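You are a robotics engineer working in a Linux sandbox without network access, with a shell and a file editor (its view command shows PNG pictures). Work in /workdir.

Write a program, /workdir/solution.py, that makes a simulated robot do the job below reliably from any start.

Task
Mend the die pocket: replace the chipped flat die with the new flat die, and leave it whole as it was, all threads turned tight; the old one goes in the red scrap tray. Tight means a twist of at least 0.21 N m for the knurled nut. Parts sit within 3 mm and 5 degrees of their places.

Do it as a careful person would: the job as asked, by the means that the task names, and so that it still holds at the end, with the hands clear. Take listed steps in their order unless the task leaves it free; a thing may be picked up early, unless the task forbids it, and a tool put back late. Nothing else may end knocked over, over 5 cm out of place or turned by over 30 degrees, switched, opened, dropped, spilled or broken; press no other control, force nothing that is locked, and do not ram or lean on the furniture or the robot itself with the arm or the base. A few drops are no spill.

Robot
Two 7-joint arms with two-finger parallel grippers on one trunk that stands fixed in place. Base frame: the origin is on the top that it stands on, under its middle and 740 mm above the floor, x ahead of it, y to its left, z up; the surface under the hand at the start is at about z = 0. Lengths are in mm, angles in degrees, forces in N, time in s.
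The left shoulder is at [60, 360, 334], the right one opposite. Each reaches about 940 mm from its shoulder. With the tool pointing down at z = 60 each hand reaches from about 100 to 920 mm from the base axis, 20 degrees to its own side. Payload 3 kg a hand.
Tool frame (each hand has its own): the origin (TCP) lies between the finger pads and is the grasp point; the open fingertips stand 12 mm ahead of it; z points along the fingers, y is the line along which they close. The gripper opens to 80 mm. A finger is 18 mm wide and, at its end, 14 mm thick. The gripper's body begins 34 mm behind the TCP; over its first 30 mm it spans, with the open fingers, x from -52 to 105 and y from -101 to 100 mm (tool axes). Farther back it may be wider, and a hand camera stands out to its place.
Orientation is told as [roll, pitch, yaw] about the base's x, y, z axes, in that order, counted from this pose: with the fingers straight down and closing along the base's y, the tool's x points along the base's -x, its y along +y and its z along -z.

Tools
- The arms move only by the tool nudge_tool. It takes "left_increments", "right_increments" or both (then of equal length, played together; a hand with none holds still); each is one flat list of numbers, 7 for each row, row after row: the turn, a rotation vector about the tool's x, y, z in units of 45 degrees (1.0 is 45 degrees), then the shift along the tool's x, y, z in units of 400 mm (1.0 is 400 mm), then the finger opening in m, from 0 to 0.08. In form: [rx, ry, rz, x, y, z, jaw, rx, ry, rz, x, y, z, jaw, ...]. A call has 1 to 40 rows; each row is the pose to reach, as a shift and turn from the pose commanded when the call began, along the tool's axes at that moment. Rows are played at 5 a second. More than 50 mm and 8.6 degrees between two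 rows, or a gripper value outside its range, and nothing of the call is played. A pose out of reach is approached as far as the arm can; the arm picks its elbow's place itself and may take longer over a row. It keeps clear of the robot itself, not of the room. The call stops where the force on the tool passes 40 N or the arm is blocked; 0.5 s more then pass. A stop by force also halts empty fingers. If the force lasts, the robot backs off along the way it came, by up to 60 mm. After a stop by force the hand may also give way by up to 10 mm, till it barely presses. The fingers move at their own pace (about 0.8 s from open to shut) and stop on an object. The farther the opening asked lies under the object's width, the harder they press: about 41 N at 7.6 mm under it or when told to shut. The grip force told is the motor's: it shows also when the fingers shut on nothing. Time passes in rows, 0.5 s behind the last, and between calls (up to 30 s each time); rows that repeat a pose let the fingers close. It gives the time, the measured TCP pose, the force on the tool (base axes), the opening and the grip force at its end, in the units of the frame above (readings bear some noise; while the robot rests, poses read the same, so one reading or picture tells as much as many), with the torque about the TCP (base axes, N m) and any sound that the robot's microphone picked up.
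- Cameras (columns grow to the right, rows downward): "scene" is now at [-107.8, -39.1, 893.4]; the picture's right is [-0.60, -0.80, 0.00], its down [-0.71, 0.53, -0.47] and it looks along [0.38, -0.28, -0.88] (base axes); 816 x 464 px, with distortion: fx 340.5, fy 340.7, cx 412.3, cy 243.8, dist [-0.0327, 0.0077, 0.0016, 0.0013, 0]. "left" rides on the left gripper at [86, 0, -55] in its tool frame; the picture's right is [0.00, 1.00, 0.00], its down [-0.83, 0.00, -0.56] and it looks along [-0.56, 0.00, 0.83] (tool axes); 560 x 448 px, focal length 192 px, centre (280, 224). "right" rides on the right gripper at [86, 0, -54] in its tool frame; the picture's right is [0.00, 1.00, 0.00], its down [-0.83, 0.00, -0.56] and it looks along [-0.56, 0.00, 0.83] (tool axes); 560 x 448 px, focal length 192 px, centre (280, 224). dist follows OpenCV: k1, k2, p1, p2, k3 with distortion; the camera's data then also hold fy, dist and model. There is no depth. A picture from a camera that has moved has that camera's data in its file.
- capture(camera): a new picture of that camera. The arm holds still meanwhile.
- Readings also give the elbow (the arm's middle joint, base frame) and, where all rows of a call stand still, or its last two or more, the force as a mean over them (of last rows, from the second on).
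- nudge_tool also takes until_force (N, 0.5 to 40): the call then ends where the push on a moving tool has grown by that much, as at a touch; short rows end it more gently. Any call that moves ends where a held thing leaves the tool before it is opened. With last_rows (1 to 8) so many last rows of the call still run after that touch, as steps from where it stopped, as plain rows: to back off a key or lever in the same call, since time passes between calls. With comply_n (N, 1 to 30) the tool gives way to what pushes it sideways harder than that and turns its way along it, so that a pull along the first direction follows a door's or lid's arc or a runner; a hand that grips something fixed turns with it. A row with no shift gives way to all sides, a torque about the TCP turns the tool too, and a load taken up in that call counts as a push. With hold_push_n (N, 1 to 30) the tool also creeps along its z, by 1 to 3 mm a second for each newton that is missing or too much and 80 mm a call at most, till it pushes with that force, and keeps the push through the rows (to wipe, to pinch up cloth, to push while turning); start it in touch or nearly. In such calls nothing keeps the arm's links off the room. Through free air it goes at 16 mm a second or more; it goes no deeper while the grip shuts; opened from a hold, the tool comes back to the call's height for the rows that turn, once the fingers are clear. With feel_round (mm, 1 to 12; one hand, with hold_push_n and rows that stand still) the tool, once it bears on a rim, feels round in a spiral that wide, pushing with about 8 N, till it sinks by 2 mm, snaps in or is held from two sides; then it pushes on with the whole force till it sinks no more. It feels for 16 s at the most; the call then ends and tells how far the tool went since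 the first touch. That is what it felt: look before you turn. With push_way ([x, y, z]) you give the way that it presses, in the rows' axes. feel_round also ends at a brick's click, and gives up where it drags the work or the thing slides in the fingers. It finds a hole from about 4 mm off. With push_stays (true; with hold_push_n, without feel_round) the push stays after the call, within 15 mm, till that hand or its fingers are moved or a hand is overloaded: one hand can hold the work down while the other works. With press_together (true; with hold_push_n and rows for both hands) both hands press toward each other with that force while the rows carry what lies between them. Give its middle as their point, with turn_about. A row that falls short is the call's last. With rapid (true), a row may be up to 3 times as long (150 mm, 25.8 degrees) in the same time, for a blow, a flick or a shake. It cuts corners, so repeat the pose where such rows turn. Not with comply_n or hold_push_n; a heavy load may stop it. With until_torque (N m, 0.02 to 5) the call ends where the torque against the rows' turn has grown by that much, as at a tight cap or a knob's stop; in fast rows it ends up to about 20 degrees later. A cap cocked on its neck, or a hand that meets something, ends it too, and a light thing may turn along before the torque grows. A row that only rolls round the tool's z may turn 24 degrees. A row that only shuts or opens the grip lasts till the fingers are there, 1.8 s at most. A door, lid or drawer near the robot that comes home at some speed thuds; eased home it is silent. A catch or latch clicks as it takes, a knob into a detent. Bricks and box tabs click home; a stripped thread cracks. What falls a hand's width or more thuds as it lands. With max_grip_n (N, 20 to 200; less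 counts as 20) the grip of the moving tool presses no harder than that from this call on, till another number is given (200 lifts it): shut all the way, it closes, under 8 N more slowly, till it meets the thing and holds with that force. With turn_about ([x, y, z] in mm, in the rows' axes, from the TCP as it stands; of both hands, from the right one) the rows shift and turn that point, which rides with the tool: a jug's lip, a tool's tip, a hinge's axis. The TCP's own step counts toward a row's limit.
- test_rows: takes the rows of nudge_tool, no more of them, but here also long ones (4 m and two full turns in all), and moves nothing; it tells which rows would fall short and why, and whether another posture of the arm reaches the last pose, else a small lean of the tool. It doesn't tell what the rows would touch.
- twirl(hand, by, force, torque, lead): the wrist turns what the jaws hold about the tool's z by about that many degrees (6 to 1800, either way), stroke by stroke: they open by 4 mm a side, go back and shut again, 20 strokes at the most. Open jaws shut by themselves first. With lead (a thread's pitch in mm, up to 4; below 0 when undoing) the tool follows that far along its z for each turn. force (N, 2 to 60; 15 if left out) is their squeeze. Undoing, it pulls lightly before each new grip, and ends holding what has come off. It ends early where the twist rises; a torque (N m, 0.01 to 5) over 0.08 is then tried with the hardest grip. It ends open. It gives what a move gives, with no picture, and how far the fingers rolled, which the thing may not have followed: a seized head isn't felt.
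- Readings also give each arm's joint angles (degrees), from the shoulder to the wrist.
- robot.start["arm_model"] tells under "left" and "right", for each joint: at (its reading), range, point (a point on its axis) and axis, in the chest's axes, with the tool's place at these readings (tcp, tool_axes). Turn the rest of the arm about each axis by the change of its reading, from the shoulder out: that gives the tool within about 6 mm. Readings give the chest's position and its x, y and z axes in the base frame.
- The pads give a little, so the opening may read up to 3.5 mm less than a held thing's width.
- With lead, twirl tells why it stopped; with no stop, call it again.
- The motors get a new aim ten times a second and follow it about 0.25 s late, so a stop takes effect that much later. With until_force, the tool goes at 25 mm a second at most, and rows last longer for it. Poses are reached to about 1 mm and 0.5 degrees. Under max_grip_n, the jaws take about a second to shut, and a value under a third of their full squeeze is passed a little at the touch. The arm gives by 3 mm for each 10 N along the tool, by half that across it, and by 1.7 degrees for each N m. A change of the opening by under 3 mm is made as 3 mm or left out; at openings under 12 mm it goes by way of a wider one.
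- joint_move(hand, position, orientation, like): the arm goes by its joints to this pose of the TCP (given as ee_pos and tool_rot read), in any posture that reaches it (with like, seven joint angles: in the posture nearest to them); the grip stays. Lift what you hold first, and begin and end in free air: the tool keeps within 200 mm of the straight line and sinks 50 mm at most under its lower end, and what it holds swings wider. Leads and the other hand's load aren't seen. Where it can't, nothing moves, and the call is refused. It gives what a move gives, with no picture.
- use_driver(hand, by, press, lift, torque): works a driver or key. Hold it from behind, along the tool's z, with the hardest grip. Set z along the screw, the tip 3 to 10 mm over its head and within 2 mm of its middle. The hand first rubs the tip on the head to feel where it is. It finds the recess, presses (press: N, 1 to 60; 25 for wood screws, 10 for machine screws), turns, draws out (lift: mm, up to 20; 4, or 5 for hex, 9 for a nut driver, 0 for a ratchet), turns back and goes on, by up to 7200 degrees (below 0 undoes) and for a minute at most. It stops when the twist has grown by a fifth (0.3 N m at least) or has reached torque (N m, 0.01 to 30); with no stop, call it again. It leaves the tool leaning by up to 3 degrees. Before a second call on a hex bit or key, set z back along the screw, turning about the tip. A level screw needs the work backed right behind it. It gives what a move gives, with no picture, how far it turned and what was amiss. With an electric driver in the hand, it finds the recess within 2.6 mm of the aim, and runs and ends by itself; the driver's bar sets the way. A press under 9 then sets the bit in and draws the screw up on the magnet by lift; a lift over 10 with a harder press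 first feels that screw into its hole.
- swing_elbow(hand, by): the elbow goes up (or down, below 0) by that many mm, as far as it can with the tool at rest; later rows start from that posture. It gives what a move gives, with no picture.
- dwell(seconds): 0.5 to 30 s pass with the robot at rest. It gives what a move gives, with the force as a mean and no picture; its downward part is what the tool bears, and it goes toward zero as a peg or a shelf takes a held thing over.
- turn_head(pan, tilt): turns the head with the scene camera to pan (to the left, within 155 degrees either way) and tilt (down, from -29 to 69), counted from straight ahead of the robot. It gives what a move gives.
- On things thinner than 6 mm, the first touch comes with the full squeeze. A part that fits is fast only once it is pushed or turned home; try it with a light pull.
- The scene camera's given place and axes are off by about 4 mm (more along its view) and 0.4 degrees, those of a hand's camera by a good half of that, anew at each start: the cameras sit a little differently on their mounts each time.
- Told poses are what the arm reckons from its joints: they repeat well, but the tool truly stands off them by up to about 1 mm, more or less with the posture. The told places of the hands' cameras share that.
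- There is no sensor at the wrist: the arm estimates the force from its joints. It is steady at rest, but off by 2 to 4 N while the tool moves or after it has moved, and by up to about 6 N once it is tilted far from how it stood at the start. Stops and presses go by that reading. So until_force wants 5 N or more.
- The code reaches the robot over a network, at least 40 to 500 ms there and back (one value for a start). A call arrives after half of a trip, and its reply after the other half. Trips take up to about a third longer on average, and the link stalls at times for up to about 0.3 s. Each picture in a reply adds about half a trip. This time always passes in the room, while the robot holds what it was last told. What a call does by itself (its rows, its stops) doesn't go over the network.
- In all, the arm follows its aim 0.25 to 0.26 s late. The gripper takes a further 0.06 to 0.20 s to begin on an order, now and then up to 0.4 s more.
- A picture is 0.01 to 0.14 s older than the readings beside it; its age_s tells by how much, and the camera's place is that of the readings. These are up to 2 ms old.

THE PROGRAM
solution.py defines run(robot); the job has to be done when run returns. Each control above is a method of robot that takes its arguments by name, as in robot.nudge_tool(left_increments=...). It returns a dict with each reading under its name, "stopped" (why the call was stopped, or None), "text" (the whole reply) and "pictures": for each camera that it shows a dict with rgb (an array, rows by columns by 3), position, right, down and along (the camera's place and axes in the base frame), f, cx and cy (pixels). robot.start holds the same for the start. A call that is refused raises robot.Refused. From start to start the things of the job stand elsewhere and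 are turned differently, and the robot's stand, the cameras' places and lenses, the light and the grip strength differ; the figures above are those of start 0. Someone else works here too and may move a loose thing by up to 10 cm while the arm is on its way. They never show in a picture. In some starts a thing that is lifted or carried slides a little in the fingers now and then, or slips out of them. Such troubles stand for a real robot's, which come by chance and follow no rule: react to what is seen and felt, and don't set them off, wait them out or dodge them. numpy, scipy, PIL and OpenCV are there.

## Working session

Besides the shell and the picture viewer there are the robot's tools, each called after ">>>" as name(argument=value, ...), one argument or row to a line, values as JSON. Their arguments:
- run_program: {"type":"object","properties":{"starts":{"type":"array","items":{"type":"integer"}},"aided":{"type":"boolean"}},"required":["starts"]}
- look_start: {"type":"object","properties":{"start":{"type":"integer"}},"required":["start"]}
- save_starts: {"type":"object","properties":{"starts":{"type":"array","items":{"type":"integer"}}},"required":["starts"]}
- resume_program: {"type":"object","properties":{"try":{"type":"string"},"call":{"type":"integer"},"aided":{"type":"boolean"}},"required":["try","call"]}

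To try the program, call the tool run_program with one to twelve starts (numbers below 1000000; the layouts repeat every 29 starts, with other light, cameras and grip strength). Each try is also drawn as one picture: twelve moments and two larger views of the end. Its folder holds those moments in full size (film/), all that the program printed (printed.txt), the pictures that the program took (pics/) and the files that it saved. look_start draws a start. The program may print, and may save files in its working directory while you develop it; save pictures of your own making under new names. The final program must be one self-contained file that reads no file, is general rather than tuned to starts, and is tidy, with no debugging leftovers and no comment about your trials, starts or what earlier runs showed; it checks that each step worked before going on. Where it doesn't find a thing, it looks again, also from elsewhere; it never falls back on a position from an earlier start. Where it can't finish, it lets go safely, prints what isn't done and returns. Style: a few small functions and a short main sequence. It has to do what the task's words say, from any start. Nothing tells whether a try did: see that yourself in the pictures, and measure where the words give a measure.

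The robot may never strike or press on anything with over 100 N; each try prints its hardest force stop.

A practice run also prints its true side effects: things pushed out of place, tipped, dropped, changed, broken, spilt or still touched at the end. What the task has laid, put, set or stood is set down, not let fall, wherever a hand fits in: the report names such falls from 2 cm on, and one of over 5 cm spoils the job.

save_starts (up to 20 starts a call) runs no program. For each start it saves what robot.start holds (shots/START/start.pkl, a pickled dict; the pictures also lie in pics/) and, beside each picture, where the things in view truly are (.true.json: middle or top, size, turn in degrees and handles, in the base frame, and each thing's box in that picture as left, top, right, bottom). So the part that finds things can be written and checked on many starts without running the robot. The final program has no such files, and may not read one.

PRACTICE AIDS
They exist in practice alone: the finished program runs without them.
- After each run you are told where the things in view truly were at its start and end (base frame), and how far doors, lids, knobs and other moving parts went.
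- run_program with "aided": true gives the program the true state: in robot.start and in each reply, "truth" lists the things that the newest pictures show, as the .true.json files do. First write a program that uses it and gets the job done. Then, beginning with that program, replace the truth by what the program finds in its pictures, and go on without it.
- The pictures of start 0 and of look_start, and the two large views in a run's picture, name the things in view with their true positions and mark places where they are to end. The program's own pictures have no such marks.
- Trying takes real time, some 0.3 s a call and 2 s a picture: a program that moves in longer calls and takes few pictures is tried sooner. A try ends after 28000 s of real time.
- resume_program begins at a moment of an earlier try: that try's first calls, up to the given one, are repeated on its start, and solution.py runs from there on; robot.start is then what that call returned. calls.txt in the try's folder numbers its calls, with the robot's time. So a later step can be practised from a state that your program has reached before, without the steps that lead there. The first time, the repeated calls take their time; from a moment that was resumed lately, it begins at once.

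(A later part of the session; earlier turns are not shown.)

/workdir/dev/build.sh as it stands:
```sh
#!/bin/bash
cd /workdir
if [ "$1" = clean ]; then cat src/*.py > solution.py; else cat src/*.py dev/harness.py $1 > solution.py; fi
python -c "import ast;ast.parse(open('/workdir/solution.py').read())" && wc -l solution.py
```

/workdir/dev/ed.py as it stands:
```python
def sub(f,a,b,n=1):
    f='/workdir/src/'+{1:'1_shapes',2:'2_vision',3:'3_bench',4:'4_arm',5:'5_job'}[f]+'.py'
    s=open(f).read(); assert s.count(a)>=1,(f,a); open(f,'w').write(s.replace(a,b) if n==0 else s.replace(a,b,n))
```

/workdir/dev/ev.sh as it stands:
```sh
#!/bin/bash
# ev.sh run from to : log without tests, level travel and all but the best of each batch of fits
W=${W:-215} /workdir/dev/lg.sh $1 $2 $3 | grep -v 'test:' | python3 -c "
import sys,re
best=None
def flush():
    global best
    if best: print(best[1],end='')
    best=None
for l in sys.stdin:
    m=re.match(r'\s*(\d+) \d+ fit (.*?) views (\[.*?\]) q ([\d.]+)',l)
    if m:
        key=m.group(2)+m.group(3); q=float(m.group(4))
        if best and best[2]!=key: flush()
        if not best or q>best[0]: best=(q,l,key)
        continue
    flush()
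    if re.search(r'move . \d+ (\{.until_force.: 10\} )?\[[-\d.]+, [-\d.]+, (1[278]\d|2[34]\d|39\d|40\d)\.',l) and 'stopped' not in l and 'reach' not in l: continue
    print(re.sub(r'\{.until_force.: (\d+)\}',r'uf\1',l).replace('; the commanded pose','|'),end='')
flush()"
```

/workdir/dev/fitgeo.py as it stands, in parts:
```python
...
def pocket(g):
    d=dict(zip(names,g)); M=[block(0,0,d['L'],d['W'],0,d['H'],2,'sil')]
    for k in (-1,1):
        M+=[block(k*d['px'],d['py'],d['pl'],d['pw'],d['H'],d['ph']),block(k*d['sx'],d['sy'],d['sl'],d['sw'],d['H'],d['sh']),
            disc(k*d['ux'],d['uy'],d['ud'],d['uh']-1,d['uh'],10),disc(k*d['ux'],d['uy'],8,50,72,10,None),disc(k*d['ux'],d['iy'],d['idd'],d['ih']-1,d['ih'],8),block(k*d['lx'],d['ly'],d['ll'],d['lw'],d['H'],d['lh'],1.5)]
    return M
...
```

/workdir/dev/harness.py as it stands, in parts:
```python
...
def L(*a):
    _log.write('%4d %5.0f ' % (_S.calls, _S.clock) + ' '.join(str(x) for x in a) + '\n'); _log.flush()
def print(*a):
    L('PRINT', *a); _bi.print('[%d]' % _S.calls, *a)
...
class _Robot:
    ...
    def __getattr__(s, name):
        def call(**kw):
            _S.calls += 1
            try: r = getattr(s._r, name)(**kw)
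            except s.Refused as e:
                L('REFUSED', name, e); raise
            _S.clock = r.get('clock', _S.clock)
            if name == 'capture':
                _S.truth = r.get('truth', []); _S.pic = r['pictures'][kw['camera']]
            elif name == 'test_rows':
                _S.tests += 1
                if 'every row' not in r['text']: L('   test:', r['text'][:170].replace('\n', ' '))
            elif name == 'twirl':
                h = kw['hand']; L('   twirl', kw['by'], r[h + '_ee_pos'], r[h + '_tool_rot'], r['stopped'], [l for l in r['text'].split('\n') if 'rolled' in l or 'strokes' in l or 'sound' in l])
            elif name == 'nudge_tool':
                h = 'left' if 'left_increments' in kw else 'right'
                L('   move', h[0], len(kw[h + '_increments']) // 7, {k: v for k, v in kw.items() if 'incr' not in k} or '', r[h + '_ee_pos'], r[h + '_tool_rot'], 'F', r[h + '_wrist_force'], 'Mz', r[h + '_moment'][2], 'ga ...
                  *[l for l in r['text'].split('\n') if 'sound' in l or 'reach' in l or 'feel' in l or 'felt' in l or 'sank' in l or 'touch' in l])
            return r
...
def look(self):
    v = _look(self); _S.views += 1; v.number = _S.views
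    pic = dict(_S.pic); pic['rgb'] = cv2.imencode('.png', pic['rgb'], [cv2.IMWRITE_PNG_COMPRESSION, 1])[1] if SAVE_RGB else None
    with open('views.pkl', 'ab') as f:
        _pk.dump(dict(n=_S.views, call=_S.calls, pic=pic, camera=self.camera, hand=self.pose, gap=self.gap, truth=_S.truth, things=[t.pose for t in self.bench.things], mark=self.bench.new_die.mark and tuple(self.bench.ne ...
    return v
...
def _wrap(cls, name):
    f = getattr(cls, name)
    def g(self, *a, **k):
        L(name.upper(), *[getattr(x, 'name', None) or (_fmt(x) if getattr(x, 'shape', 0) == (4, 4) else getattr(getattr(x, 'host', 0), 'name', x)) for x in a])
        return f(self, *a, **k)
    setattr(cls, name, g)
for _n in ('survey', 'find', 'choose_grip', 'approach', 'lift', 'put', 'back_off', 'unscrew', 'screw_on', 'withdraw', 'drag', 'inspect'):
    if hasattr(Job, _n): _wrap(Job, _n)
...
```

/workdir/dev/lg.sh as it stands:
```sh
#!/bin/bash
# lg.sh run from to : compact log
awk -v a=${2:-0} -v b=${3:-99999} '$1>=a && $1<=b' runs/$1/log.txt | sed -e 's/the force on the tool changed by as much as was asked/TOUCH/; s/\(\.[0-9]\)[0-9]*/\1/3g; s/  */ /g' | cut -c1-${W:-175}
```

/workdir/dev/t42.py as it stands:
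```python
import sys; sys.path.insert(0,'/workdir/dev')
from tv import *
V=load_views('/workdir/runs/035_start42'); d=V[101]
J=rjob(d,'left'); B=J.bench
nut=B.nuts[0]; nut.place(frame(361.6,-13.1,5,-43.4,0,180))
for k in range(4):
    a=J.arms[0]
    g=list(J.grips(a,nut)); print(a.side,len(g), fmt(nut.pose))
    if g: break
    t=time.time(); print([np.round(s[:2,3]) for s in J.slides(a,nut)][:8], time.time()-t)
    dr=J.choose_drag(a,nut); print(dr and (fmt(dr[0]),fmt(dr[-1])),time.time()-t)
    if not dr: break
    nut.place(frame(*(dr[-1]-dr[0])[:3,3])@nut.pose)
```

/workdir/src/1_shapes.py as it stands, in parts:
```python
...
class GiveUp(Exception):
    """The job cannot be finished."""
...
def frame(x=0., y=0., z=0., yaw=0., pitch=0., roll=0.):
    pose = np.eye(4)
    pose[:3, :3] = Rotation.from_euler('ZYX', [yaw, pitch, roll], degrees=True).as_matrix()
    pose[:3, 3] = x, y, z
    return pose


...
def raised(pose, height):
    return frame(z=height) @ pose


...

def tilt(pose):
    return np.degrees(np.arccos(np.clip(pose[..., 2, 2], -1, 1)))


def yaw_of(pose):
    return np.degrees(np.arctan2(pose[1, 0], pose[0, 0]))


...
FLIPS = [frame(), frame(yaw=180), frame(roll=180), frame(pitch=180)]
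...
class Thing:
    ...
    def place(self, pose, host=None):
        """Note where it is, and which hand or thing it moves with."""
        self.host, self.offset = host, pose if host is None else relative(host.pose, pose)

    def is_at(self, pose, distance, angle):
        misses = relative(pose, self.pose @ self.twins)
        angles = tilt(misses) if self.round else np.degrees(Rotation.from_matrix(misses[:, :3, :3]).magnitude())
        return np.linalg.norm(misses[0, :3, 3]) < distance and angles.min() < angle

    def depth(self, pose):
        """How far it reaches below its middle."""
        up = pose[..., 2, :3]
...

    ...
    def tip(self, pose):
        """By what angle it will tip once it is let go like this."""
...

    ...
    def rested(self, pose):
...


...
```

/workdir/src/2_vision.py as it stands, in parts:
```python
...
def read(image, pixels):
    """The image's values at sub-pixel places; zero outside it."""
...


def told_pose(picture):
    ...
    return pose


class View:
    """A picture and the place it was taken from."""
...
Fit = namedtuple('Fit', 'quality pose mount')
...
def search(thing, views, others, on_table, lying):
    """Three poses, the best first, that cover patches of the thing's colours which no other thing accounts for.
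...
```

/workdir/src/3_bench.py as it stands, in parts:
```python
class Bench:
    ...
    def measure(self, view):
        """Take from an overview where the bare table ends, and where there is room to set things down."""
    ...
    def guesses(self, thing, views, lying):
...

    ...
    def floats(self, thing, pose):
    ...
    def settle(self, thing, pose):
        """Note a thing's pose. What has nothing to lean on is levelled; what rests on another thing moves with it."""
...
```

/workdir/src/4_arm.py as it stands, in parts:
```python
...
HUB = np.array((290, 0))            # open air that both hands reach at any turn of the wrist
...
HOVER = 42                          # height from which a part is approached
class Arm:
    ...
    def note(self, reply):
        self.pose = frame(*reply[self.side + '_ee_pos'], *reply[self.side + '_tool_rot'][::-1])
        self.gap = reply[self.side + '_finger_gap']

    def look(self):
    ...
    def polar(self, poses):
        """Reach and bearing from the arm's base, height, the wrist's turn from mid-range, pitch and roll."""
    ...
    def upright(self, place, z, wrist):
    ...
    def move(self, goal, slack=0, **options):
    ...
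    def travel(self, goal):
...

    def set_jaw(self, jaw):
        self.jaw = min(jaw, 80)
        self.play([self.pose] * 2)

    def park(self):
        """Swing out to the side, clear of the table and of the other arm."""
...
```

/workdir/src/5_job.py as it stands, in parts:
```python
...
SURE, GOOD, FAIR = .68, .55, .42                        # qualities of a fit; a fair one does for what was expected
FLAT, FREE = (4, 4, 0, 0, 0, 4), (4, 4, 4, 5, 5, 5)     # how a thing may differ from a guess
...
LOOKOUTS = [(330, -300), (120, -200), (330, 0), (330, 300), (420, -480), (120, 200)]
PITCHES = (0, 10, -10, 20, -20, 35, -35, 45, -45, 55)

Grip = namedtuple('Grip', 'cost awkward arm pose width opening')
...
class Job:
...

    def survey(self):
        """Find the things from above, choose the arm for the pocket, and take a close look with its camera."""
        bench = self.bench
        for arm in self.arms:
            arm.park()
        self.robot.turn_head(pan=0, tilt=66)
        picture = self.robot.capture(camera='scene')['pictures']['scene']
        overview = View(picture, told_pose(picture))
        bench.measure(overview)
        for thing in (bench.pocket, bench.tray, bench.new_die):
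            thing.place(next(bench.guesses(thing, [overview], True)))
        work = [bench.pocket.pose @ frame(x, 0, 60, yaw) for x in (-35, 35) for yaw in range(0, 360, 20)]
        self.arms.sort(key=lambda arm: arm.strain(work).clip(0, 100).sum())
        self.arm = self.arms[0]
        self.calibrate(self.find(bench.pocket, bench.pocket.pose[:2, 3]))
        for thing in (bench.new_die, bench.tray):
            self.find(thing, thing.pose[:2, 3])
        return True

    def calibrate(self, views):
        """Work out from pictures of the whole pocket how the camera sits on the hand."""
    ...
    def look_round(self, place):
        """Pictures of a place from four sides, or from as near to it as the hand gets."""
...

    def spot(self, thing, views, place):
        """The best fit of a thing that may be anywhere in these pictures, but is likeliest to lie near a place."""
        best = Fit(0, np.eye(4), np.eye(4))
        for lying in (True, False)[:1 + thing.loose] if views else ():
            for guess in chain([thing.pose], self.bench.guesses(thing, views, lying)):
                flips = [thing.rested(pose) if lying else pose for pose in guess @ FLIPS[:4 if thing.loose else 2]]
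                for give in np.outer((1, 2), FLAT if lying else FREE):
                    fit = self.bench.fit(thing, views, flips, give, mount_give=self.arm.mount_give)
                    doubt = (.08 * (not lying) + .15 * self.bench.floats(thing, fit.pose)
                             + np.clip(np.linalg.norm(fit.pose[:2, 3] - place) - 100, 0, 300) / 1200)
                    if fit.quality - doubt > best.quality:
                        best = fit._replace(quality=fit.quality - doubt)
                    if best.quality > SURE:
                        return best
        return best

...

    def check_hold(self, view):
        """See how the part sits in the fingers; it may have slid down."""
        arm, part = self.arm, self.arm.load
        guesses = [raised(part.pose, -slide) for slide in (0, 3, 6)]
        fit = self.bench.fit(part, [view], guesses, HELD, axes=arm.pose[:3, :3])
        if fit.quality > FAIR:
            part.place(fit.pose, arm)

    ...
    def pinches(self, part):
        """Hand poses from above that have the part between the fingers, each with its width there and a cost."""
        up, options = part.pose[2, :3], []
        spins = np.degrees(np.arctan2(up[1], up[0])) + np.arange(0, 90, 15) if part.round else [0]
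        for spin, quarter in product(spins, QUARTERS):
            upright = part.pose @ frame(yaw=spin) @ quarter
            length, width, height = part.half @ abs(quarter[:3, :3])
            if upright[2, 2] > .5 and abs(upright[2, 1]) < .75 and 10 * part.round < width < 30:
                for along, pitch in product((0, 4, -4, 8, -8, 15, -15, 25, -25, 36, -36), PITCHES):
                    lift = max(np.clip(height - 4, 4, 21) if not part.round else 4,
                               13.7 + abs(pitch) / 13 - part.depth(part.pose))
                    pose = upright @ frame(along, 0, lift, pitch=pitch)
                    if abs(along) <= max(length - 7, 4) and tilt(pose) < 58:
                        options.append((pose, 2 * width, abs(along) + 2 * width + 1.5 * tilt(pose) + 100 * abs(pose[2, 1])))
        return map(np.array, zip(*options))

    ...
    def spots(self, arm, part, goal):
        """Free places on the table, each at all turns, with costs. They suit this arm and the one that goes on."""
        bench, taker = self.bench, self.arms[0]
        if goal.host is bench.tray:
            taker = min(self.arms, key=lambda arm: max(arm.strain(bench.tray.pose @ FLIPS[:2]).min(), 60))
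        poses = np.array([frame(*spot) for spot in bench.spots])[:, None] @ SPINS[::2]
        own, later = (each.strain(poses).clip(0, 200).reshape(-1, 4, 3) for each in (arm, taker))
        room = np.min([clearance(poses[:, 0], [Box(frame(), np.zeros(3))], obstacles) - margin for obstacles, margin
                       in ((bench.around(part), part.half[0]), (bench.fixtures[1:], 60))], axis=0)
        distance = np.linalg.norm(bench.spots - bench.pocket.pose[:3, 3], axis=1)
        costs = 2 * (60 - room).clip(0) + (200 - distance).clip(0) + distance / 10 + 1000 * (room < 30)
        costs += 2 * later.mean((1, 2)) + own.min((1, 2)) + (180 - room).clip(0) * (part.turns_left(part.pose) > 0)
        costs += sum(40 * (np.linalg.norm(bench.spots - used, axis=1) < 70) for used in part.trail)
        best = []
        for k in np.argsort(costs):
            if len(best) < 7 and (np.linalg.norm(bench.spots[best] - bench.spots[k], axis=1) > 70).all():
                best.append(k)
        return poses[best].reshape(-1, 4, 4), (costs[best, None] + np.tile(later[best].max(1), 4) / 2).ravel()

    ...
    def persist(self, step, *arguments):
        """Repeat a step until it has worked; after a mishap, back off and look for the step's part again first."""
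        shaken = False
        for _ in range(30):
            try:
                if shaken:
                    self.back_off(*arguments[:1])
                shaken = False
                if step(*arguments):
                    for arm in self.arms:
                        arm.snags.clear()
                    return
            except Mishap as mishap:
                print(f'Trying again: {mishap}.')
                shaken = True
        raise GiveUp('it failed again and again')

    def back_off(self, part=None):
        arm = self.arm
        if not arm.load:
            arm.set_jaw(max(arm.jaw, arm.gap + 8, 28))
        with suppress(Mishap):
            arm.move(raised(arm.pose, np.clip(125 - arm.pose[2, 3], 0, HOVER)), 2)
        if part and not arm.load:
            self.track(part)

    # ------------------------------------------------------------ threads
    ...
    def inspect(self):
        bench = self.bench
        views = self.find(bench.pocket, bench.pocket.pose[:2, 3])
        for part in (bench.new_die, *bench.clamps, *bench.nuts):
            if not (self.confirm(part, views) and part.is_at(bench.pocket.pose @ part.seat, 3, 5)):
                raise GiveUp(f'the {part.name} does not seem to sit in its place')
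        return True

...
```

>>> resume_program(
  try="036_start54",
  call=905,
  aided=true,
)

```text
start 54: the program ran to its end; ended at 850 s after 12 calls; force stops 0; side effects: none; picture: runs/037_start54/film.png
truly, at the start (base frame, mm): die pocket middle [287.0, -99.0, 37.0], turned -61.0 degrees; flat die middle [364.0, -335.0, 17.0], turned 106.0 degrees; die clamp middle [286.0, -62.0, 56.0], turned -61.0 degrees; die clamp middle [318.0, -119.0, 56.0], turned -61.0 degrees; knurled nut middle [285.0, -62.0, 70.0], turned -61.0 degrees; knurled nut middle [317.0, -120.0, 70.0], turned -61.0 degrees; chipped flat die middle [282.0, -102.0, 33.0], turned -61.0 degrees; red scrap tray top [350.0, 130.0, 4.0], turned -90.0 degrees; leaflet middle [550.0, -44.0, 133.0], turned -94.0 degrees; scrap tray middle [350.0, 130.0, 15.0], turned -90.0 degrees; job card middle [610.0, 320.0, 0.0], turned -103.0 degrees
truly, at the end (base frame, mm): 
19.2, 126.3, 158.6, 57.9, 17.8, -31.9], 'left_elbow': [158.1, 227.9, 617.2], 'right_ee_pos': [59.4, -840.3, 399.6], 'right_tool_rot': [-0.1, 0.0, -89.9], 'right_joint angles': [-45.2, -18.9, -40.2, 123.8, -12.8, 71.3, 10.2], 'right_elbow': [-7.9, -366.9, 653.0]}
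   left hand would fall short: row 5 (row 5: the arm would meet the other arm; short by 36.0 mm and 3.0 degrees; another posture of the arm reaches the last pose)
   left hand would fall short: row 5 (row 5: the arm would meet the other arm; short by 38.0 mm and 7.0 degrees; another posture of the arm reaches the last pose)
   left hand would fall short: row 5 (row 5: joint 3 at its end (1 is at the shoulder); short by 35.0 mm and 3.0 degrees; no clear posture reaches the last pose from here; it does with the tool turned by
   left hand would fall short: row 5 (row 5: the arm is stretched; short by 39.0 mm and 0.0 degrees; no clear posture reaches the last pose from here; it does with the tool turned by [-30.0, 0.0, 0.0] de
up {'left_ee_pos': [400.5, 200.8, 249.9], 'left_tool_rot': [-0.2, -0.2, -70.1], 'left_joint angles': [-23.7, -34.7, 49.8, 154.4, 32.6, 54.5, -70.0], 'left_elbow': [-40.0, 248.0, 624.1], 'right_ee_pos': [59.3, -840.3, 399.6], 'right_tool_rot': [-0.1, 0.0, -89.9], 'right_joint angles': [-45.2, -18.9, -40.2, 123.8, -12.8, 71.3, 10.2], 'right_elbow': [-7.9, -366.9, 653.0]}
joint {'left_ee_pos': [400.1, 200.7, 249.6], 'left_tool_rot': [-0.1, -0.2, -70.1], 'left_joint angles': [1.0, -25.7, 25.0, 155.9, 14.4, 48.5, -56.0], 'left_elbow': [-9.8, 326.1, 651.0], 'right_ee_pos': [59.3, -840.2, 399.6], 'right_tool_rot': [-0.1, 0.0, -89.9], 'right_joint angles': [-45.2, -18.9, -40.2, 123.8, -12.8, 71.3, 10.2], 'right_elbow': [-7.9, -366.9, 653.0]}
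clock: 849.9
left_ee_pos: [400.1, 200.7, 249.6]
left_tool_rot: [-0.1, -0.2, -70.1]
left_wrist_force: [1.5, -0.9, 0.8]
left_moment: [0.14, 0.12, 0.32]
left_finger_gap: 43.9
left_grasp_force: 0.0
left_joint angles: [1.0, -25.7, 25.0, 155.9, 14.4, 48.5, -56.0]
left_elbow: [-9.8, 326.1, 651.0]
right_ee_
   every row is in reach
   every row is in reach
   left hand would fall short: row 5 (row 5: the arm is stretched; short by 38.0 mm and 1.0 degrees; no clear posture reaches the last pose from here; it does with the tool turned by [-21.0, -21.0, 0.0] 
   left hand would fall short: row 5 (row 5: the arm is stretched; short by 38.0 mm and 4.0 degrees; no clear posture reaches the last pose from here; it does with the tool turned by [-30.0, 0.0, 0.0] de
```

```bash
cd /workdir && python - <<'E'
import glob,re,numpy as np,collections
Q=collections.defaultdict(list)
for f in sorted(glob.glob('runs/03[2-6]*/log.txt')):
    for l in open(f):
        m=re.search(r'fit (die pocket|scrap tray|nut|clamp|new die|chipped die) views \[(\d+)\] q ([\d.]+).*moved \[(.*?)\] ERR \[(.*?)\]',l)
        if m and 'hold' not in l:
            mv=np.linalg.norm(np.array(m.group(4).split(),float)); e=np.linalg.norm(np.array(m.group(5).split(),float))
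            if mv<6: Q[m.group(1),e<6].append(float(m.group(3)))
for k in sorted(Q):
    q=np.array(Q[k]); print(k,len(q),np.percentile(q,[0,1,5,25,50,75,95,99,100]).round(2),'>.42:',(q>.42).sum())
E
```

```text
('chipped die', np.False_) 10 [0.   0.   0.   0.05 0.16 0.24 0.5  0.57 0.59] >.42: 1
('chipped die', np.True_) 160 [0.5  0.55 0.63 0.72 0.79 0.83 0.9  0.92 0.94] >.42: 160
('clamp', np.False_) 24 [0.   0.   0.   0.   0.   0.   0.41 0.47 0.48] >.42: 1
('clamp', np.True_) 430 [0.49 0.7  0.78 0.91 0.96 0.98 1.   1.   1.  ] >.42: 430
('die pocket', np.True_) 518 [0.17 0.58 0.67 0.76 0.82 0.87 0.93 0.96 0.99] >.42: 517
('new die', np.False_) 34 [0.   0.   0.   0.   0.   0.16 0.7  0.73 0.73] >.42: 6
('new die', np.True_) 339 [0.   0.3  0.48 0.68 0.76 0.83 0.93 0.96 1.  ] >.42: 327
('nut', np.False_) 24 [0.   0.   0.   0.   0.   0.05 0.56 0.65 0.67] >.42: 2
('nut', np.True_) 482 [0.57 0.63 0.79 0.89 0.96 1.   1.   1.   1.  ] >.42: 482
('scrap tray', np.False_) 8 [0.13 0.15 0.23 0.42 0.5  0.55 0.76 0.83 0.85] >.42: 5
('scrap tray', np.True_) 59 [0.52 0.52 0.54 0.74 0.84 0.91 0.96 0.97 0.98] >.42: 59
```

```bash
cd /workdir && W=190 dev/ev.sh 036_start42 471 610 | cut -c1-190 | head -30;  W=190 dev/ev.sh 036_start9 511 870 | cut -c1-190 | grep -v 'move l 1 ' | head -50; W=190 dev/ev.sh 036_start8 106 240 | cut -c1-190 | head -30
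```

```text
 471 689 PRINT DROP clamp (348.2 51.6 135.1 | -136.9 0.0 -0.1)
 472 693 move l 13 [347.7, 51.8, 133.2] [-0.1, 0.3, -136.8] F [-0.7, -0.1, -0.1] Mz 0.1 gap 0.0 36.9 
 473 694 move l 3 [347.7, 51.8, 133.2] [-0.1, 0.3, -136.8] F [-0.7, -0.1, -0.1] Mz 0.1 gap 0.0 37.3 
 473 694 PRINT Trying again: the clamp slipped out of the fingers.
 473 694 BACK_OFF clamp
 474 696 move l 2 [347.7, 51.8, 133.1] [-0.1, 0.3, -136.8] F [-0.5, 0.1, -0.2] Mz 0.2 gap 28.1 0.0 
 475 696 fit clamp views [76] q 0.00 (459.9 361.6 6.0 | 90.1 0.0 0.0) moved [0. 0. 0.] ERR [102.9 294.6 -11. ] yaw 14.1 tilt 90 
 475 696 FIND clamp [347.7 51.8]
 478 700 move l 13 [348.4, 51.0, 133.1] [0.0, 0.4, 132.8] F [-0.8, -0.5, -1.0] Mz -0.0 gap 28.1 0.0 
 492 712 fit clamp views [77, 78, 79, 80] q 0.90 (357.1 67.0 16.8 | -25.4 0.7 89.4) moved [-0.5 0.1 -2.3] ERR [ 0.1 -0. -0.2] yaw -101.4 tilt 90 
 492 712 CHOOSE_GRIP clamp die pocket
 492 712 DRAG clamp
 516 731 move l 2 uf10 [356.9, 67.2, 84.2] [0.1, 0.1, -90.1] F [-1.5, 0.1, 0.3] Mz -0.0 gap 0.0 36.5 
 517 734 move l 8 uf6 [357.3, 67.3, 42.2] [0.1, 0.1, -90.1] F [-1.2, -0.7, 1.0] Mz -0.1 gap 0.0 36.5 stopped in row 8 (left hand): TOUCH| now lies on the ro
 518 737 move l 12 {'hold_push_n': 10, 'push_way': [-0.0017453283658983088, -0.0017453257076118665, 0.9]} [329.0, 72.9, 42.1] [0.0, 0.0, -89.7] F [1.7, -0.9, 9.7] Mz -0.0 gap 0.0 36.8 
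 518 737 BACK_OFF clamp
 519 739 move l 2 [329.1, 72.9, 42.2] [-0.1, 0.0, -89.7] F [-0.2, -0.3, 0.6] Mz -0.0 gap 28.1 0.2 
 520 740 move l 2 [327.9, 74.4, 80.9] [-0.1, 0.0, -89.7] F [-0.8, -0.1, -0.4] Mz -0.0 gap 28.1 0.0 
 521 740 fit clamp views [81] q 0.42 (327.8 76.5 16.8 | -25.4 0.7 89.4) moved [-0.3 1.7 0. ] ERR [-9.2 4.5 -0.2] yaw -22.4 tilt 90 
 521 740 CHOOSE_GRIP clamp die pocket
 521 740 DRAG clamp
 605 759 PRINT Stopped: the clamp lies where no hand can take it. Not done: put the clamp in its place; put the clamp in its place; screw a nut on tight; screw a nut on tight; check the whol
 605 759 WITHDRAW
 605 759 BACK_OFF
 511 775 PRINT DROP new die (91.7 -152.2 135.0 | -72.0 4.7 -2.0)
 512 780 move l 17 [91.6, -152.5, 135.2] [-1.8, 4.5, -72.1] F [-0.4, -0.4, 1.3] Mz -0.1 gap 0.0 36.9 
 513 781 move l 3 [91.6, -152.5, 135.2] [-1.8, 4.5, -72.1] F [-0.3, -0.4, 1.3] Mz -0.1 gap 0.0 37.5 
 513 781 PRINT Trying again: the new die slipped out of the fingers.
 513 781 BACK_OFF new die
 514 783 move l 2 [91.5, -152.5, 135.1] [-1.8, 4.5, -72.1] F [-0.4, -0.4, 1.2] Mz -0.1 gap 28.0 0.0 
 515 783 fit new die views [93] q 0.00 (402.7 -30.2 17.0 | -3.2 -0.0 180.0) moved [0. 0. 0.] ERR [324.7 133.8 -19. ] yaw 70.8 tilt 90 
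 515 783 FIND new die [ 91.5 -152.5]
 518 787 move l 13 [140.5, -130.2, 134.2] [0.1, 0.3, 9.6] F [0.7, -2.1, 0.4] Mz -0.1 gap 28.0 0.0 
 536 811 fit new die views [94, 95, 96, 97] q 0.86 (78.7 -164.4 36.7 | -73.8 -5.7 90.8) moved [ 1.1 -0.3 -3.9] ERR [ 0.7 -0.4 0.7] yaw 0.2 tilt 90 
 536 811 CHOOSE_GRIP new die die pocket
 536 811 DRAG new die
 583 843 move l 8 uf6 [79.0, -163.8, 61.1] [-0.2, 0.2, -60.1] F [1.1, -2.3, 0.7] Mz -0.1 gap 0.0 37.0 
 584 846 move l 12 {'hold_push_n': 10, 'push_way': [-0.003490651415223732, 0.003490630148980776, 0.9]} [69.0, -192.9, 61.0] [0.3, -0.1, -59.6] F [-4.1, 4.4, 10.8] Mz 0.0 gap 0.0 37.1 
 584 846 BACK_OFF new die
 585 849 move l 2 [68.4, -193.4, 61.8] [0.3, -0.1, -59.7] F [0.6, -2.0, -0.6] Mz -0.0 gap 28.0 0.1 
 586 850 move l 2 [71.3, -193.2, 99.4] [0.3, -0.1, -59.7] F [0.3, -1.6, 1.9] Mz -0.0 gap 28.0 0.0 
 587 850 fit new die views [98] q 0.16 (70.9 -193.6 35.1 | -73.0 -6.1 91.6) moved [-0.1 -0.2 -1.6] ERR [32.9 6.4 25.1] yaw -1.0 tilt 90 
 587 850 FIND new die [ 71.3 -193.2]
 604 867 fit new die views [99, 100, 101, 102] q 0.75 (38.0 -201.2 10.0 | 107.5 0.0 -90.0) moved [ 2.5 -1.3 0. ] ERR [-0. -1.2 0. ] yaw 179.5 tilt 90 
 604 867 CHOOSE_GRIP new die die pocket
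 604 867 DRAG new die
 682 898 move l 3 uf10 [28.7, -168.7, 73.5] [0.1, 0.1, -134.9] F [1.3, 0.5, 1.4] Mz 0.0 gap 0.0 37.0 
 683 902 move l 8 uf6 [27.8, -170.0, 32.4] [0.1, 0.1, -134.9] F [-0.7, -1.3, 1.5] Mz -0.0 gap 0.0 36.9 stopped in row 8 (left hand): TOUCH| now lies on the 
 684 905 move l 12 {'hold_push_n': 10, 'push_way': [-0.001745328365898309, -0.0017453257076118665, 0.9]} [20.5, -141.3, 32.0] [0.3, -0.3, -135.3] F [-0.2, -5.0, 8.3] Mz -0.2 gap 0.0 37.3 
 684 905 BACK_OFF new die
 685 908 move l 2 [20.6, -140.9, 32.1] [0.3, -0.2, -135.3] F [-0.2, -1.8, 0.3] Mz -0.1 gap 28.0 0.0 
 686 909 move l 2 [20.2, -139.9, 70.6] [0.0, 0.0, -135.3] F [1.2, -0.6, 2.1] Mz -0.0 gap 28.0 0.1 
 687 909 fit new die views [103] q 0.41 (30.0 -172.6 10.0 | 107.1 0.0 -90.0) moved [-0.2 -0.4 0. ] ERR [-5. 17.4 0. ] yaw 179.1 tilt 90 
 687 909 FIND new die [ 20.2 -139.9]
 708 937 fit new die views [104, 105, 106, 107] q 0.85 (35.6 -190.7 10.0 | 107.5 0.0 -90.0) moved [ 5.4 -18.5 0. ] ERR [ 0.6 -0.7 0. ] yaw 179.5 tilt 90 
 708 937 CHOOSE_GRIP new die die pocket
 708 937 DRAG new die
 786 966 move l 3 uf10 [25.4, -158.1, 74.2] [-0.3, 0.1, 165.1] F [1.8, -2.0, 1.6] Mz 0.0 gap 0.0 36.7 
 787 969 move l 8 uf6 [25.9, -159.8, 32.2] [-0.1, -0.4, 164.6] F [-0.3, -1.5, 0.6] Mz -0.0 gap 0.0 37.5 stopped in row 8 (left hand): TOUCH| now lies on the
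 788 972 move l 12 {'hold_push_n': 10, 'push_way': [0.006981260297961553, 0.0017452858334771775, 0.9]} [17.8, -131.8, 32.2] [0.4, 0.3, 165.1] F [1.9, -4.3, 10.9] Mz -0.0 gap 0.0 36.8 
 788 972 BACK_OFF new die
 789 974 move l 2 [17.4, -131.6, 32.2] [0.2, 0.2, 165.1] F [-0.2, -0.5, 1.0] Mz -0.1 gap 28.0 0.2 
 790 976 move l 2 [17.7, -129.7, 70.4] [0.3, 0.2, 165.1] F [0.0, -2.2, 0.9] Mz -0.1 gap 28.0 0.0 
 791 976 fit new die views [108] q 0.87 (28.1 -165.0 10.0 | 106.5 -0.0 -90.0) moved [ 0.3 -3.2 0. ] ERR [ 1.1 -1. 0. ] yaw 179.5 tilt 90 
 791 976 CHOOSE_GRIP new die die pocket
 791 976 DRAG new die
 866 1006 PRINT Stopped: the new die lies where no hand can take it. Not done: put the new die in its place; put the clamp in its place; put the clamp in its place; screw a nut on tight; scr
 866 1006 WITHDRAW
 866 1006 BACK_OFF
 106 194 PRINT DROP nut (288.5 -119.7 135.7 | 161.0 15.3 26.5)
 107 199 move l 12 [288.0, -120.7, 135.6] [26.6, 15.0, 160.9] F [1.0, 0.7, 2.4] Mz -0.1 gap 0.0 21.1 
 108 200 move l 3 [288.0, -120.7, 135.6] [26.6, 15.0, 160.9] F [0.9, 1.0, 2.2] Mz -0.2 gap 0.0 21.5 
 108 200 PRINT Trying again: the nut slipped out of the fingers.
 108 200 BACK_OFF nut
 109 201 move l 2 [288.0, -119.7, 135.5] [26.6, 15.0, 160.9] F [1.2, 1.1, 2.8] Mz -0.2 gap 28.0 0.1 
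 110 201 fit nut views [16] q 0.00 (262.2 -88.3 80.5 | -106.0 0.0 0.0) moved [0. 0. 0.] ERR [18.2 63.7 7.5] yaw - tilt 0 
 110 201 FIND nut [ 288. -119.7]
 113 205 move l 11 [288.2, -120.8, 134.9] [-0.5, 0.0, 115.6] F [0.3, -2.1, 1.0] Mz -0.0 gap 28.0 0.1 
 127 217 fit nut views [17, 18, 19, 20] q 0.04 (270.8 -86.2 69.5 | -77.5 35.6 76.0) moved [ 8.6 2.2 -11. ] ERR [29.6 66.9 -1.1] yaw - tilt 0 
 143 238 fit nut views [21, 22, 23, 24] q 0.36 (276.5 -96.9 13.9 | -52.6 0.0 -90.0) moved [-3.9 10. 0. ] ERR [ 30.1 53.3 -56.1] yaw - tilt 0 
 163 259 fit nut views [25, 26, 27, 28] q 0.54 (16.5 156.3 45.8 | -45.8 -21.1 -134.3) moved [ 25.9 -15.1 13.8] ERR [-229.5 307.4 -22.3] yaw - tilt 0 
 179 280 fit nut views [29, 30, 31, 32] q 0.57 (244.3 -120.4 34.8 | -37.1 27.4 -123.9) moved [-1. -6.6 -5. ] ERR [ -0.6 29.2 -33.7] yaw - tilt 0 
 202 317 fit nut views [33, 34, 35, 36] q 0.14 (282.5 -10.4 41.7 | 144.7 -55.8 28.0) moved [ -3.4 -23.9 2.7] ERR [ 35.9 141.7 -29.8] yaw - tilt 0 
 218 340 fit nut views [37, 38, 39, 40] q 0.40 (286.6 -140.3 63.5 | -2.0 73.0 -2.2) moved [0.4 4.5 0.2] ERR [39.7 11.7 -7.4] yaw - tilt 0 
 234 360 fit nut views [41, 42, 43, 44] q 0.13 (261.5 -77.1 83.1 | 74.4 -15.6 176.8) moved [-0.7 11.2 2.6] ERR [17.1 74.2 15.9] yaw - tilt 0 
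 234 360 PRINT Stopped: the nut is nowhere to be seen. Not done: lay a nut aside; undo a nut; lay a nut aside; lay a clamp aside; lay a clamp aside; put the chipped die in the scrap tray; pu
 234 360 WITHDRAW
 234 360 BACK_OFF
```

```bash
cd /workdir && python - <<'E'
import sys; sys.path.insert(0,'dev')
from ed import sub
sub(4,'''        self.gap = reply[self.side + '_finger_gap']
''','''        self.gap, self.joints = reply[self.side + '_finger_gap'], reply[self.side + '_joint angles']
''')
sub(4,'''    def set_jaw(self, jaw):''','''    def unwind(self):
        """Over many moves the shoulder's joints may wind up against each other; set them straight in open air."""
        if abs(self.joints[2]) > 60:
            self.travel(self.upright(HUB, 260, 0))
            straight = [-self.sign * self.polar(self.pose)[1], 0, 0, 140, 0, 50, self.joints[6]]
            with suppress(self.robot.Refused):
                self.note(self.robot.joint_move(hand=self.side, position=self.pose[:3, 3].tolist(),
                                                orientation=[0, 0, float(yaw_of(self.pose))], like=straight))

    def set_jaw(self, jaw):''')
sub(5,'''    def survey(self):
        """Find the things from above, choose the arm for the pocket, and take a close look with its camera."""
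        bench = self.bench
        for arm in self.arms:
            arm.park()
        self.robot.turn_head(pan=0, tilt=66)
        picture = self.robot.capture(camera='scene')['pictures']['scene']
        overview = View(picture, told_pose(picture))
        bench.measure(overview)
''','''    def overview(self):
        """The table from above, with the arms out of the way."""
        for arm in self.arms:
            arm.park()
        self.robot.turn_head(pan=0, tilt=66)
        picture = self.robot.capture(camera='scene')['pictures']['scene']
        return View(picture, told_pose(picture))

    def survey(self):
        """Find the things from above, choose the arm for the pocket, and take a close look with its camera."""
        bench, overview = self.bench, self.overview()
        bench.measure(overview)
''')
sub(5,'''        self.calibrate(self.find(bench.pocket, bench.pocket.pose[:2, 3]))
        for thing in (bench.new_die, bench.tray):
            self.find(thing, thing.pose[:2, 3])
''','''        self.calibrate(self.find(bench.pocket, bench.pocket.pose))
        for thing in (bench.new_die, bench.tray):
            self.find(thing, thing.pose)
''')
s=open('src/5_job.py').read()
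a=s.index('    def spot(self, thing'); b=s.index('    def check_hold(')
s=s[:a]+'''    def spot(self, thing, views, hunch):
        """The best fit of a thing that may be anywhere in these pictures, but is likeliest to be near this pose."""
        best = Fit(0, np.eye(4), np.eye(4))
        for lying in (True, False)[:1 + thing.loose] if views else ():
            for guess in chain([thing.pose, hunch], self.bench.guesses(thing, views, lying)):
                flips = [thing.rested(pose) if lying else pose for pose in guess @ FLIPS[:4 if thing.loose else 2]]
                for give in np.outer((1, 2), FLAT if lying else FREE):
                    fit = self.bench.fit(thing, views, flips, give, mount_give=self.arm.mount_give)
                    doubt = (.08 * (not lying) + .15 * self.bench.floats(thing, fit.pose)
                             + np.clip(apart(fit.pose, hunch) - 100, 0, 300) / 1200)
                    if fit.quality - doubt > best.quality:
                        best = fit._replace(quality=fit.quality - doubt)
                    if best.quality > SURE:
                        return best
        return best

    def hunches(self, thing, first):
        """Where to look for a thing: at this pose, where it seems to be from above, and all over the table."""
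        yield first
        if not self.arm.load:
            yield from self.bench.guesses(thing, [self.overview()], True)
        yield from (frame(*place) for place in LOOKOUTS)

    def find(self, thing, first):
        """Look round until the thing is seen from close by, or else settle for the best sighting."""
        hunches, seen, sightings = self.hunches(thing, first), [], []
        while (hunch := next(hunches, None)) is not None:
            if any(apart(hunch, other) < 60 for other in seen):
                continue
            seen.append(hunch)
            views = self.look_round(hunch[:2, 3])
            for host in (self.bench.pocket, self.bench.tray):       # what fell may have knocked them aside
                if thing.fell and apart(host.pose, hunch) < 170 and (fit := self.spot(host, views, host.pose)).quality > SURE:
                    host.place(fit.pose)
            fit = self.spot(thing, views, hunch)
            if fit.quality > FAIR and apart(fit.pose, hunch) < 120:
                sightings.append((fit, views))
                if thing.is_at(fit.pose, 8, 10) or fit.quality > (GOOD if apart(fit.pose, hunch) < 60 else SURE):
                    break
            if fit.quality > .3:
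                hunches = chain([fit.pose], hunches)
        if not sightings:
            raise GiveUp(f'the {thing.name} is nowhere to be seen')
        fit, views = max(sightings, key=lambda sighting: sighting[0].quality)
        self.bench.settle(thing, fit.pose)
        return views

    def confirm(self, thing, views, least=FAIR):
        """Whether the pictures show the thing about where it is thought to be. If so, its pose is put right."""
        before = thing.pose
        fit = self.bench.fit(thing, views, before @ FLIPS[:1 if thing.mark is None else 4],
                             FLAT if thing.tip(before) < 2 else FREE, .1, mount_give=self.arm.mount_give)
        if fit.quality < least or np.linalg.norm(fit.pose[:3, 3] - before[:3, 3]) > 6:
            return False
        self.bench.settle(thing, fit.pose)
        return True

    def track(self, thing, view=None, least=FAIR):
        """Make sure of a thing and of what it rests on. False if the hand had to go and look for one of them."""
        view = view or self.arm.look()
        for each in filter(None, (thing.host, thing)):
            if not self.confirm(each, [view], least if each.loose else GOOD):
                self.find(each, self.arm.pose)
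                return False
        return True

'''+s[b:]
open('src/5_job.py','w').write(s)
sub(5,"views = self.find(bench.pocket, bench.pocket.pose[:2, 3])","views = self.find(bench.pocket, bench.pocket.pose)")
sub(1,'''def tilt(pose):''','''def apart(pose, other):
    """The distance across the table."""
    return np.linalg.norm((pose - other)[..., :2, 3], axis=-1)


def tilt(pose):''')
sub(5,'''        if not arm.load:
            arm.set_jaw(max(arm.jaw, arm.gap + 8, 28))
        with suppress(Mishap):
            arm.move(raised(arm.pose, np.clip(125 - arm.pose[2, 3], 0, HOVER)), 2)
        if part and not arm.load:
            self.track(part)
''','''        if not arm.load and arm.gap > 3:
            arm.set_jaw(max(arm.jaw, arm.gap + 8))
        with suppress(Mishap):
            arm.move(raised(arm.pose, np.clip(125 - arm.pose[2, 3], 0, HOVER)), 2)
        if part and not arm.load:
            arm.set_jaw(max(arm.jaw, 28))
            self.track(part, least=SURE)
''')
sub(5,'''                shaken = False
                if step(*arguments):''','''                if shaken or not self.arm.load:
                    self.arm.unwind()
                shaken = False
                if step(*arguments):''')
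sub(5,'''                for along, pitch in product((0, 4, -4, 8, -8, 15, -15, 25, -25, 36, -36), PITCHES):
                    lift = max(np.clip(height - 4, 4, 21) if not part.round else 4,
                               13.7 + abs(pitch) / 13 - part.depth(part.pose))
                    pose = upright @ frame(along, 0, lift, pitch=pitch)
                    if abs(along) <= max(length - 7, 4) and tilt(pose) < 58:
                        options.append((pose, 2 * width, abs(along) + 2 * width + 1.5 * tilt(pose) + 100 * abs(pose[2, 1])))
''','''                deep, shallow = (4, 9) if part.round else (np.clip(height - 4, 4, 21), height + 4)
                for along, pitch, lift in product(ALONGS[abs(ALONGS) <= max(length - 7, 4)], PITCHES, (deep, shallow)):
                    pose = upright @ frame(along, 0, max(lift, 13.7 + abs(pitch) / 13 - depth), pitch=pitch)
                    cost = abs(along) + 2 * width + 1.5 * tilt(pose) + 100 * abs(pose[2, 1]) + 60 * (lift > deep)
                    options += [(pose, 2 * width, cost)] * int(tilt(pose) < 58)
''')
sub(5,"up, options = part.pose[2, :3], []","up, depth, options = part.pose[2, :3], part.depth(part.pose), []")
sub(5,'''PITCHES = (0, 10, -10, 20, -20, 35, -35, 45, -45, 55)
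''','''PITCHES = (0, 10, -10, 20, -20, 35, -35, 45, -45, 55)       # how the hand may lean on a part
ALONGS = np.array((0, 4, -4, 8, -8, 15, -15, 25, -25, 36, -36))     # and how far from its middle it may take it
''')
sub(5,'''        costs += sum(40 * (np.linalg.norm(bench.spots - used''','''        costs += (abs(bench.spots[:, 1]) - 300).clip(0) / 2         # well away from the table's edges
        costs += sum(40 * (np.linalg.norm(bench.spots - used''')
E
grep -n "def grips" -A14 src/5_job.py; python dev/t42.py; time python dev/sim.py 0 28 14 17
```

```text
158:    def grips(self, arm, part):
159-        """The ways to take the part that touch nothing else."""
160-        poses, widths, costs = self.pinches(part)
161-        strains, helper = arm.strain(poses), arm is not self.arms[0]
162-        costs += strains / 2 + 1000 * helper
163-        costs += self.random.uniform(0, 40 * max(len(part.trail) - 2, 0), len(costs))      # to get out of a rut
164-        awkward = (strains > 75) | (abs(poses[:, 2, 1]) > .5) | (helper and part.host is self.bench.pocket)
165-        for k in np.flatnonzero(strains < 100):
166-            for opening in widths[k] + (16, 7):
167-                if arm.room(poses[k], opening, part if part.round else None) > .6:
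168-                    yield Grip(costs[k], awkward[k], arm, poses[k], widths[k], opening)
169-                    break
170-
171-    def onto_seats(self, goal, arm, part, hold):
172-        """Hand poses, with their costs, that bring the part, held like this, to the goal."""
left 0 (361.6 -13.1 5.0 | -43.4 -0.0 180.0)
[array([52., 30.]), array([58., 16.]), array([ 58., -16.]), array([60.,  0.]), array([ 8., 29.]), array([ 0., 30.]), array([-8., 29.]), array([ 52., -30.])] 0.31674718856811523
('(361.6 -13.1 28.0 | 15.0 15.0 0.0)', '(369.4 15.9 28.0 | 15.0 15.0 0.0)') 0.7906663417816162
left 0 (369.4 15.9 5.0 | -43.4 -0.0 180.0)
[array([ 52., -30.]), array([ 42., -42.]), array([-29.,   8.]), array([  8., -29.]), array([ 15., -26.]), array([29., -8.]), array([ -0., -30.]), array([ 26., -15.])] 0.2695026397705078
('(369.4 15.9 28.0 | 0.0 30.0 0.0)', '(421.3 -14.1 28.0 | -0.0 0.0 -0.0)') 0.71787428855896
left 4 (421.3 -14.1 5.0 | -43.4 -0.0 180.0)
0 left [1, 1, 1, 1, 1, 1, 1, 1, 1, 1] 14s max strain 72
28 left [1, 1, 1, 1, 1, 2, 1, 1, 1, 1] 14s max strain 74
   chipped die l grip (175.2 -86.5 46.0 | -121.0 0.0 0.0) s0 -> (300.0 130.0 34.0 | -90.0 0.0 0.0) s1 scrap tray 0.9s
   new die DRAG l (33.8 -228.6 46.0 | -75.0 -15.0 0.0) -> (178.6 -267.5 46.0 | -75.0 0.0 0.0) 1.4s
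   new die     l grip (217.4 -281.6 30.0 | -20.0 0.0 0.0) s74 -> (171.1 -93.4 46.0 | -121.0 0.0 0.0) s0 die pocket 0.3s
14 left [1, 1, 1, 1, 1, 2, 1, 1, 1, 1] 17s max strain 33
   chipped die l grip (271.4 5.1 46.0 | -138.0 0.0 0.0) s0 -> (400.0 180.0 34.0 | -90.0 0.0 0.0) s0 scrap tray 1.5s
   new die DRAG l (207.0 -318.6 46.0 | -165.0 -15.0 0.0) -> (132.0 -188.7 46.0 | -165.0 0.0 -0.0) 1.6s
   new die     l grip (112.0 -162.1 30.0 | 127.0 0.0 0.0) s33 -> (271.4 5.1 46.0 | -138.0 0.0 0.0) s0 die pocket 0.4s
17 right [1, 1, 1, 1, 1, 1, 1, 1, 1, 1] 17s max strain 46
real	1m3.542s
user	1m3.126s
sys	0m0.499s
```

```bash
cd /workdir && python - <<'E'
import sys; sys.path.insert(0,'dev')
from ed import sub
sub(5,'''                    cost = abs(along) + 2 * width + 1.5 * tilt(pose) + 100 * abs(pose[2, 1]) + 60 * (lift > deep)
                    options += [(pose, 2 * width, cost)] * int(tilt(pose) < 58)
''','''                    if tilt(pose) < 58 and (lift == deep or abs(along) < 20):
                        lean = 1.5 * tilt(pose) + 100 * abs(pose[2, 1])
                        options.append((pose, 2 * width, abs(along) + 2 * width + lean + 60 * (lift > deep)))
''')
s=open('dev/harness.py').read()
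s=s.replace("for _n in ('survey',","_wrap(Arm, 'unwind') if 0 else None\nfor _n in ('overview', 'survey',")
s=s.replace("            elif name == 'twirl':","            elif name == 'joint_move':\n                L('   JOINT_MOVE', r[kw['hand'] + '_joint angles'], r['stopped'] or '')\n            elif name == 'twirl':")
open('dev/harness.py','w').write(s)
E
dev/build.sh dev/p_drops.py
```

```text
1375 solution.py
```

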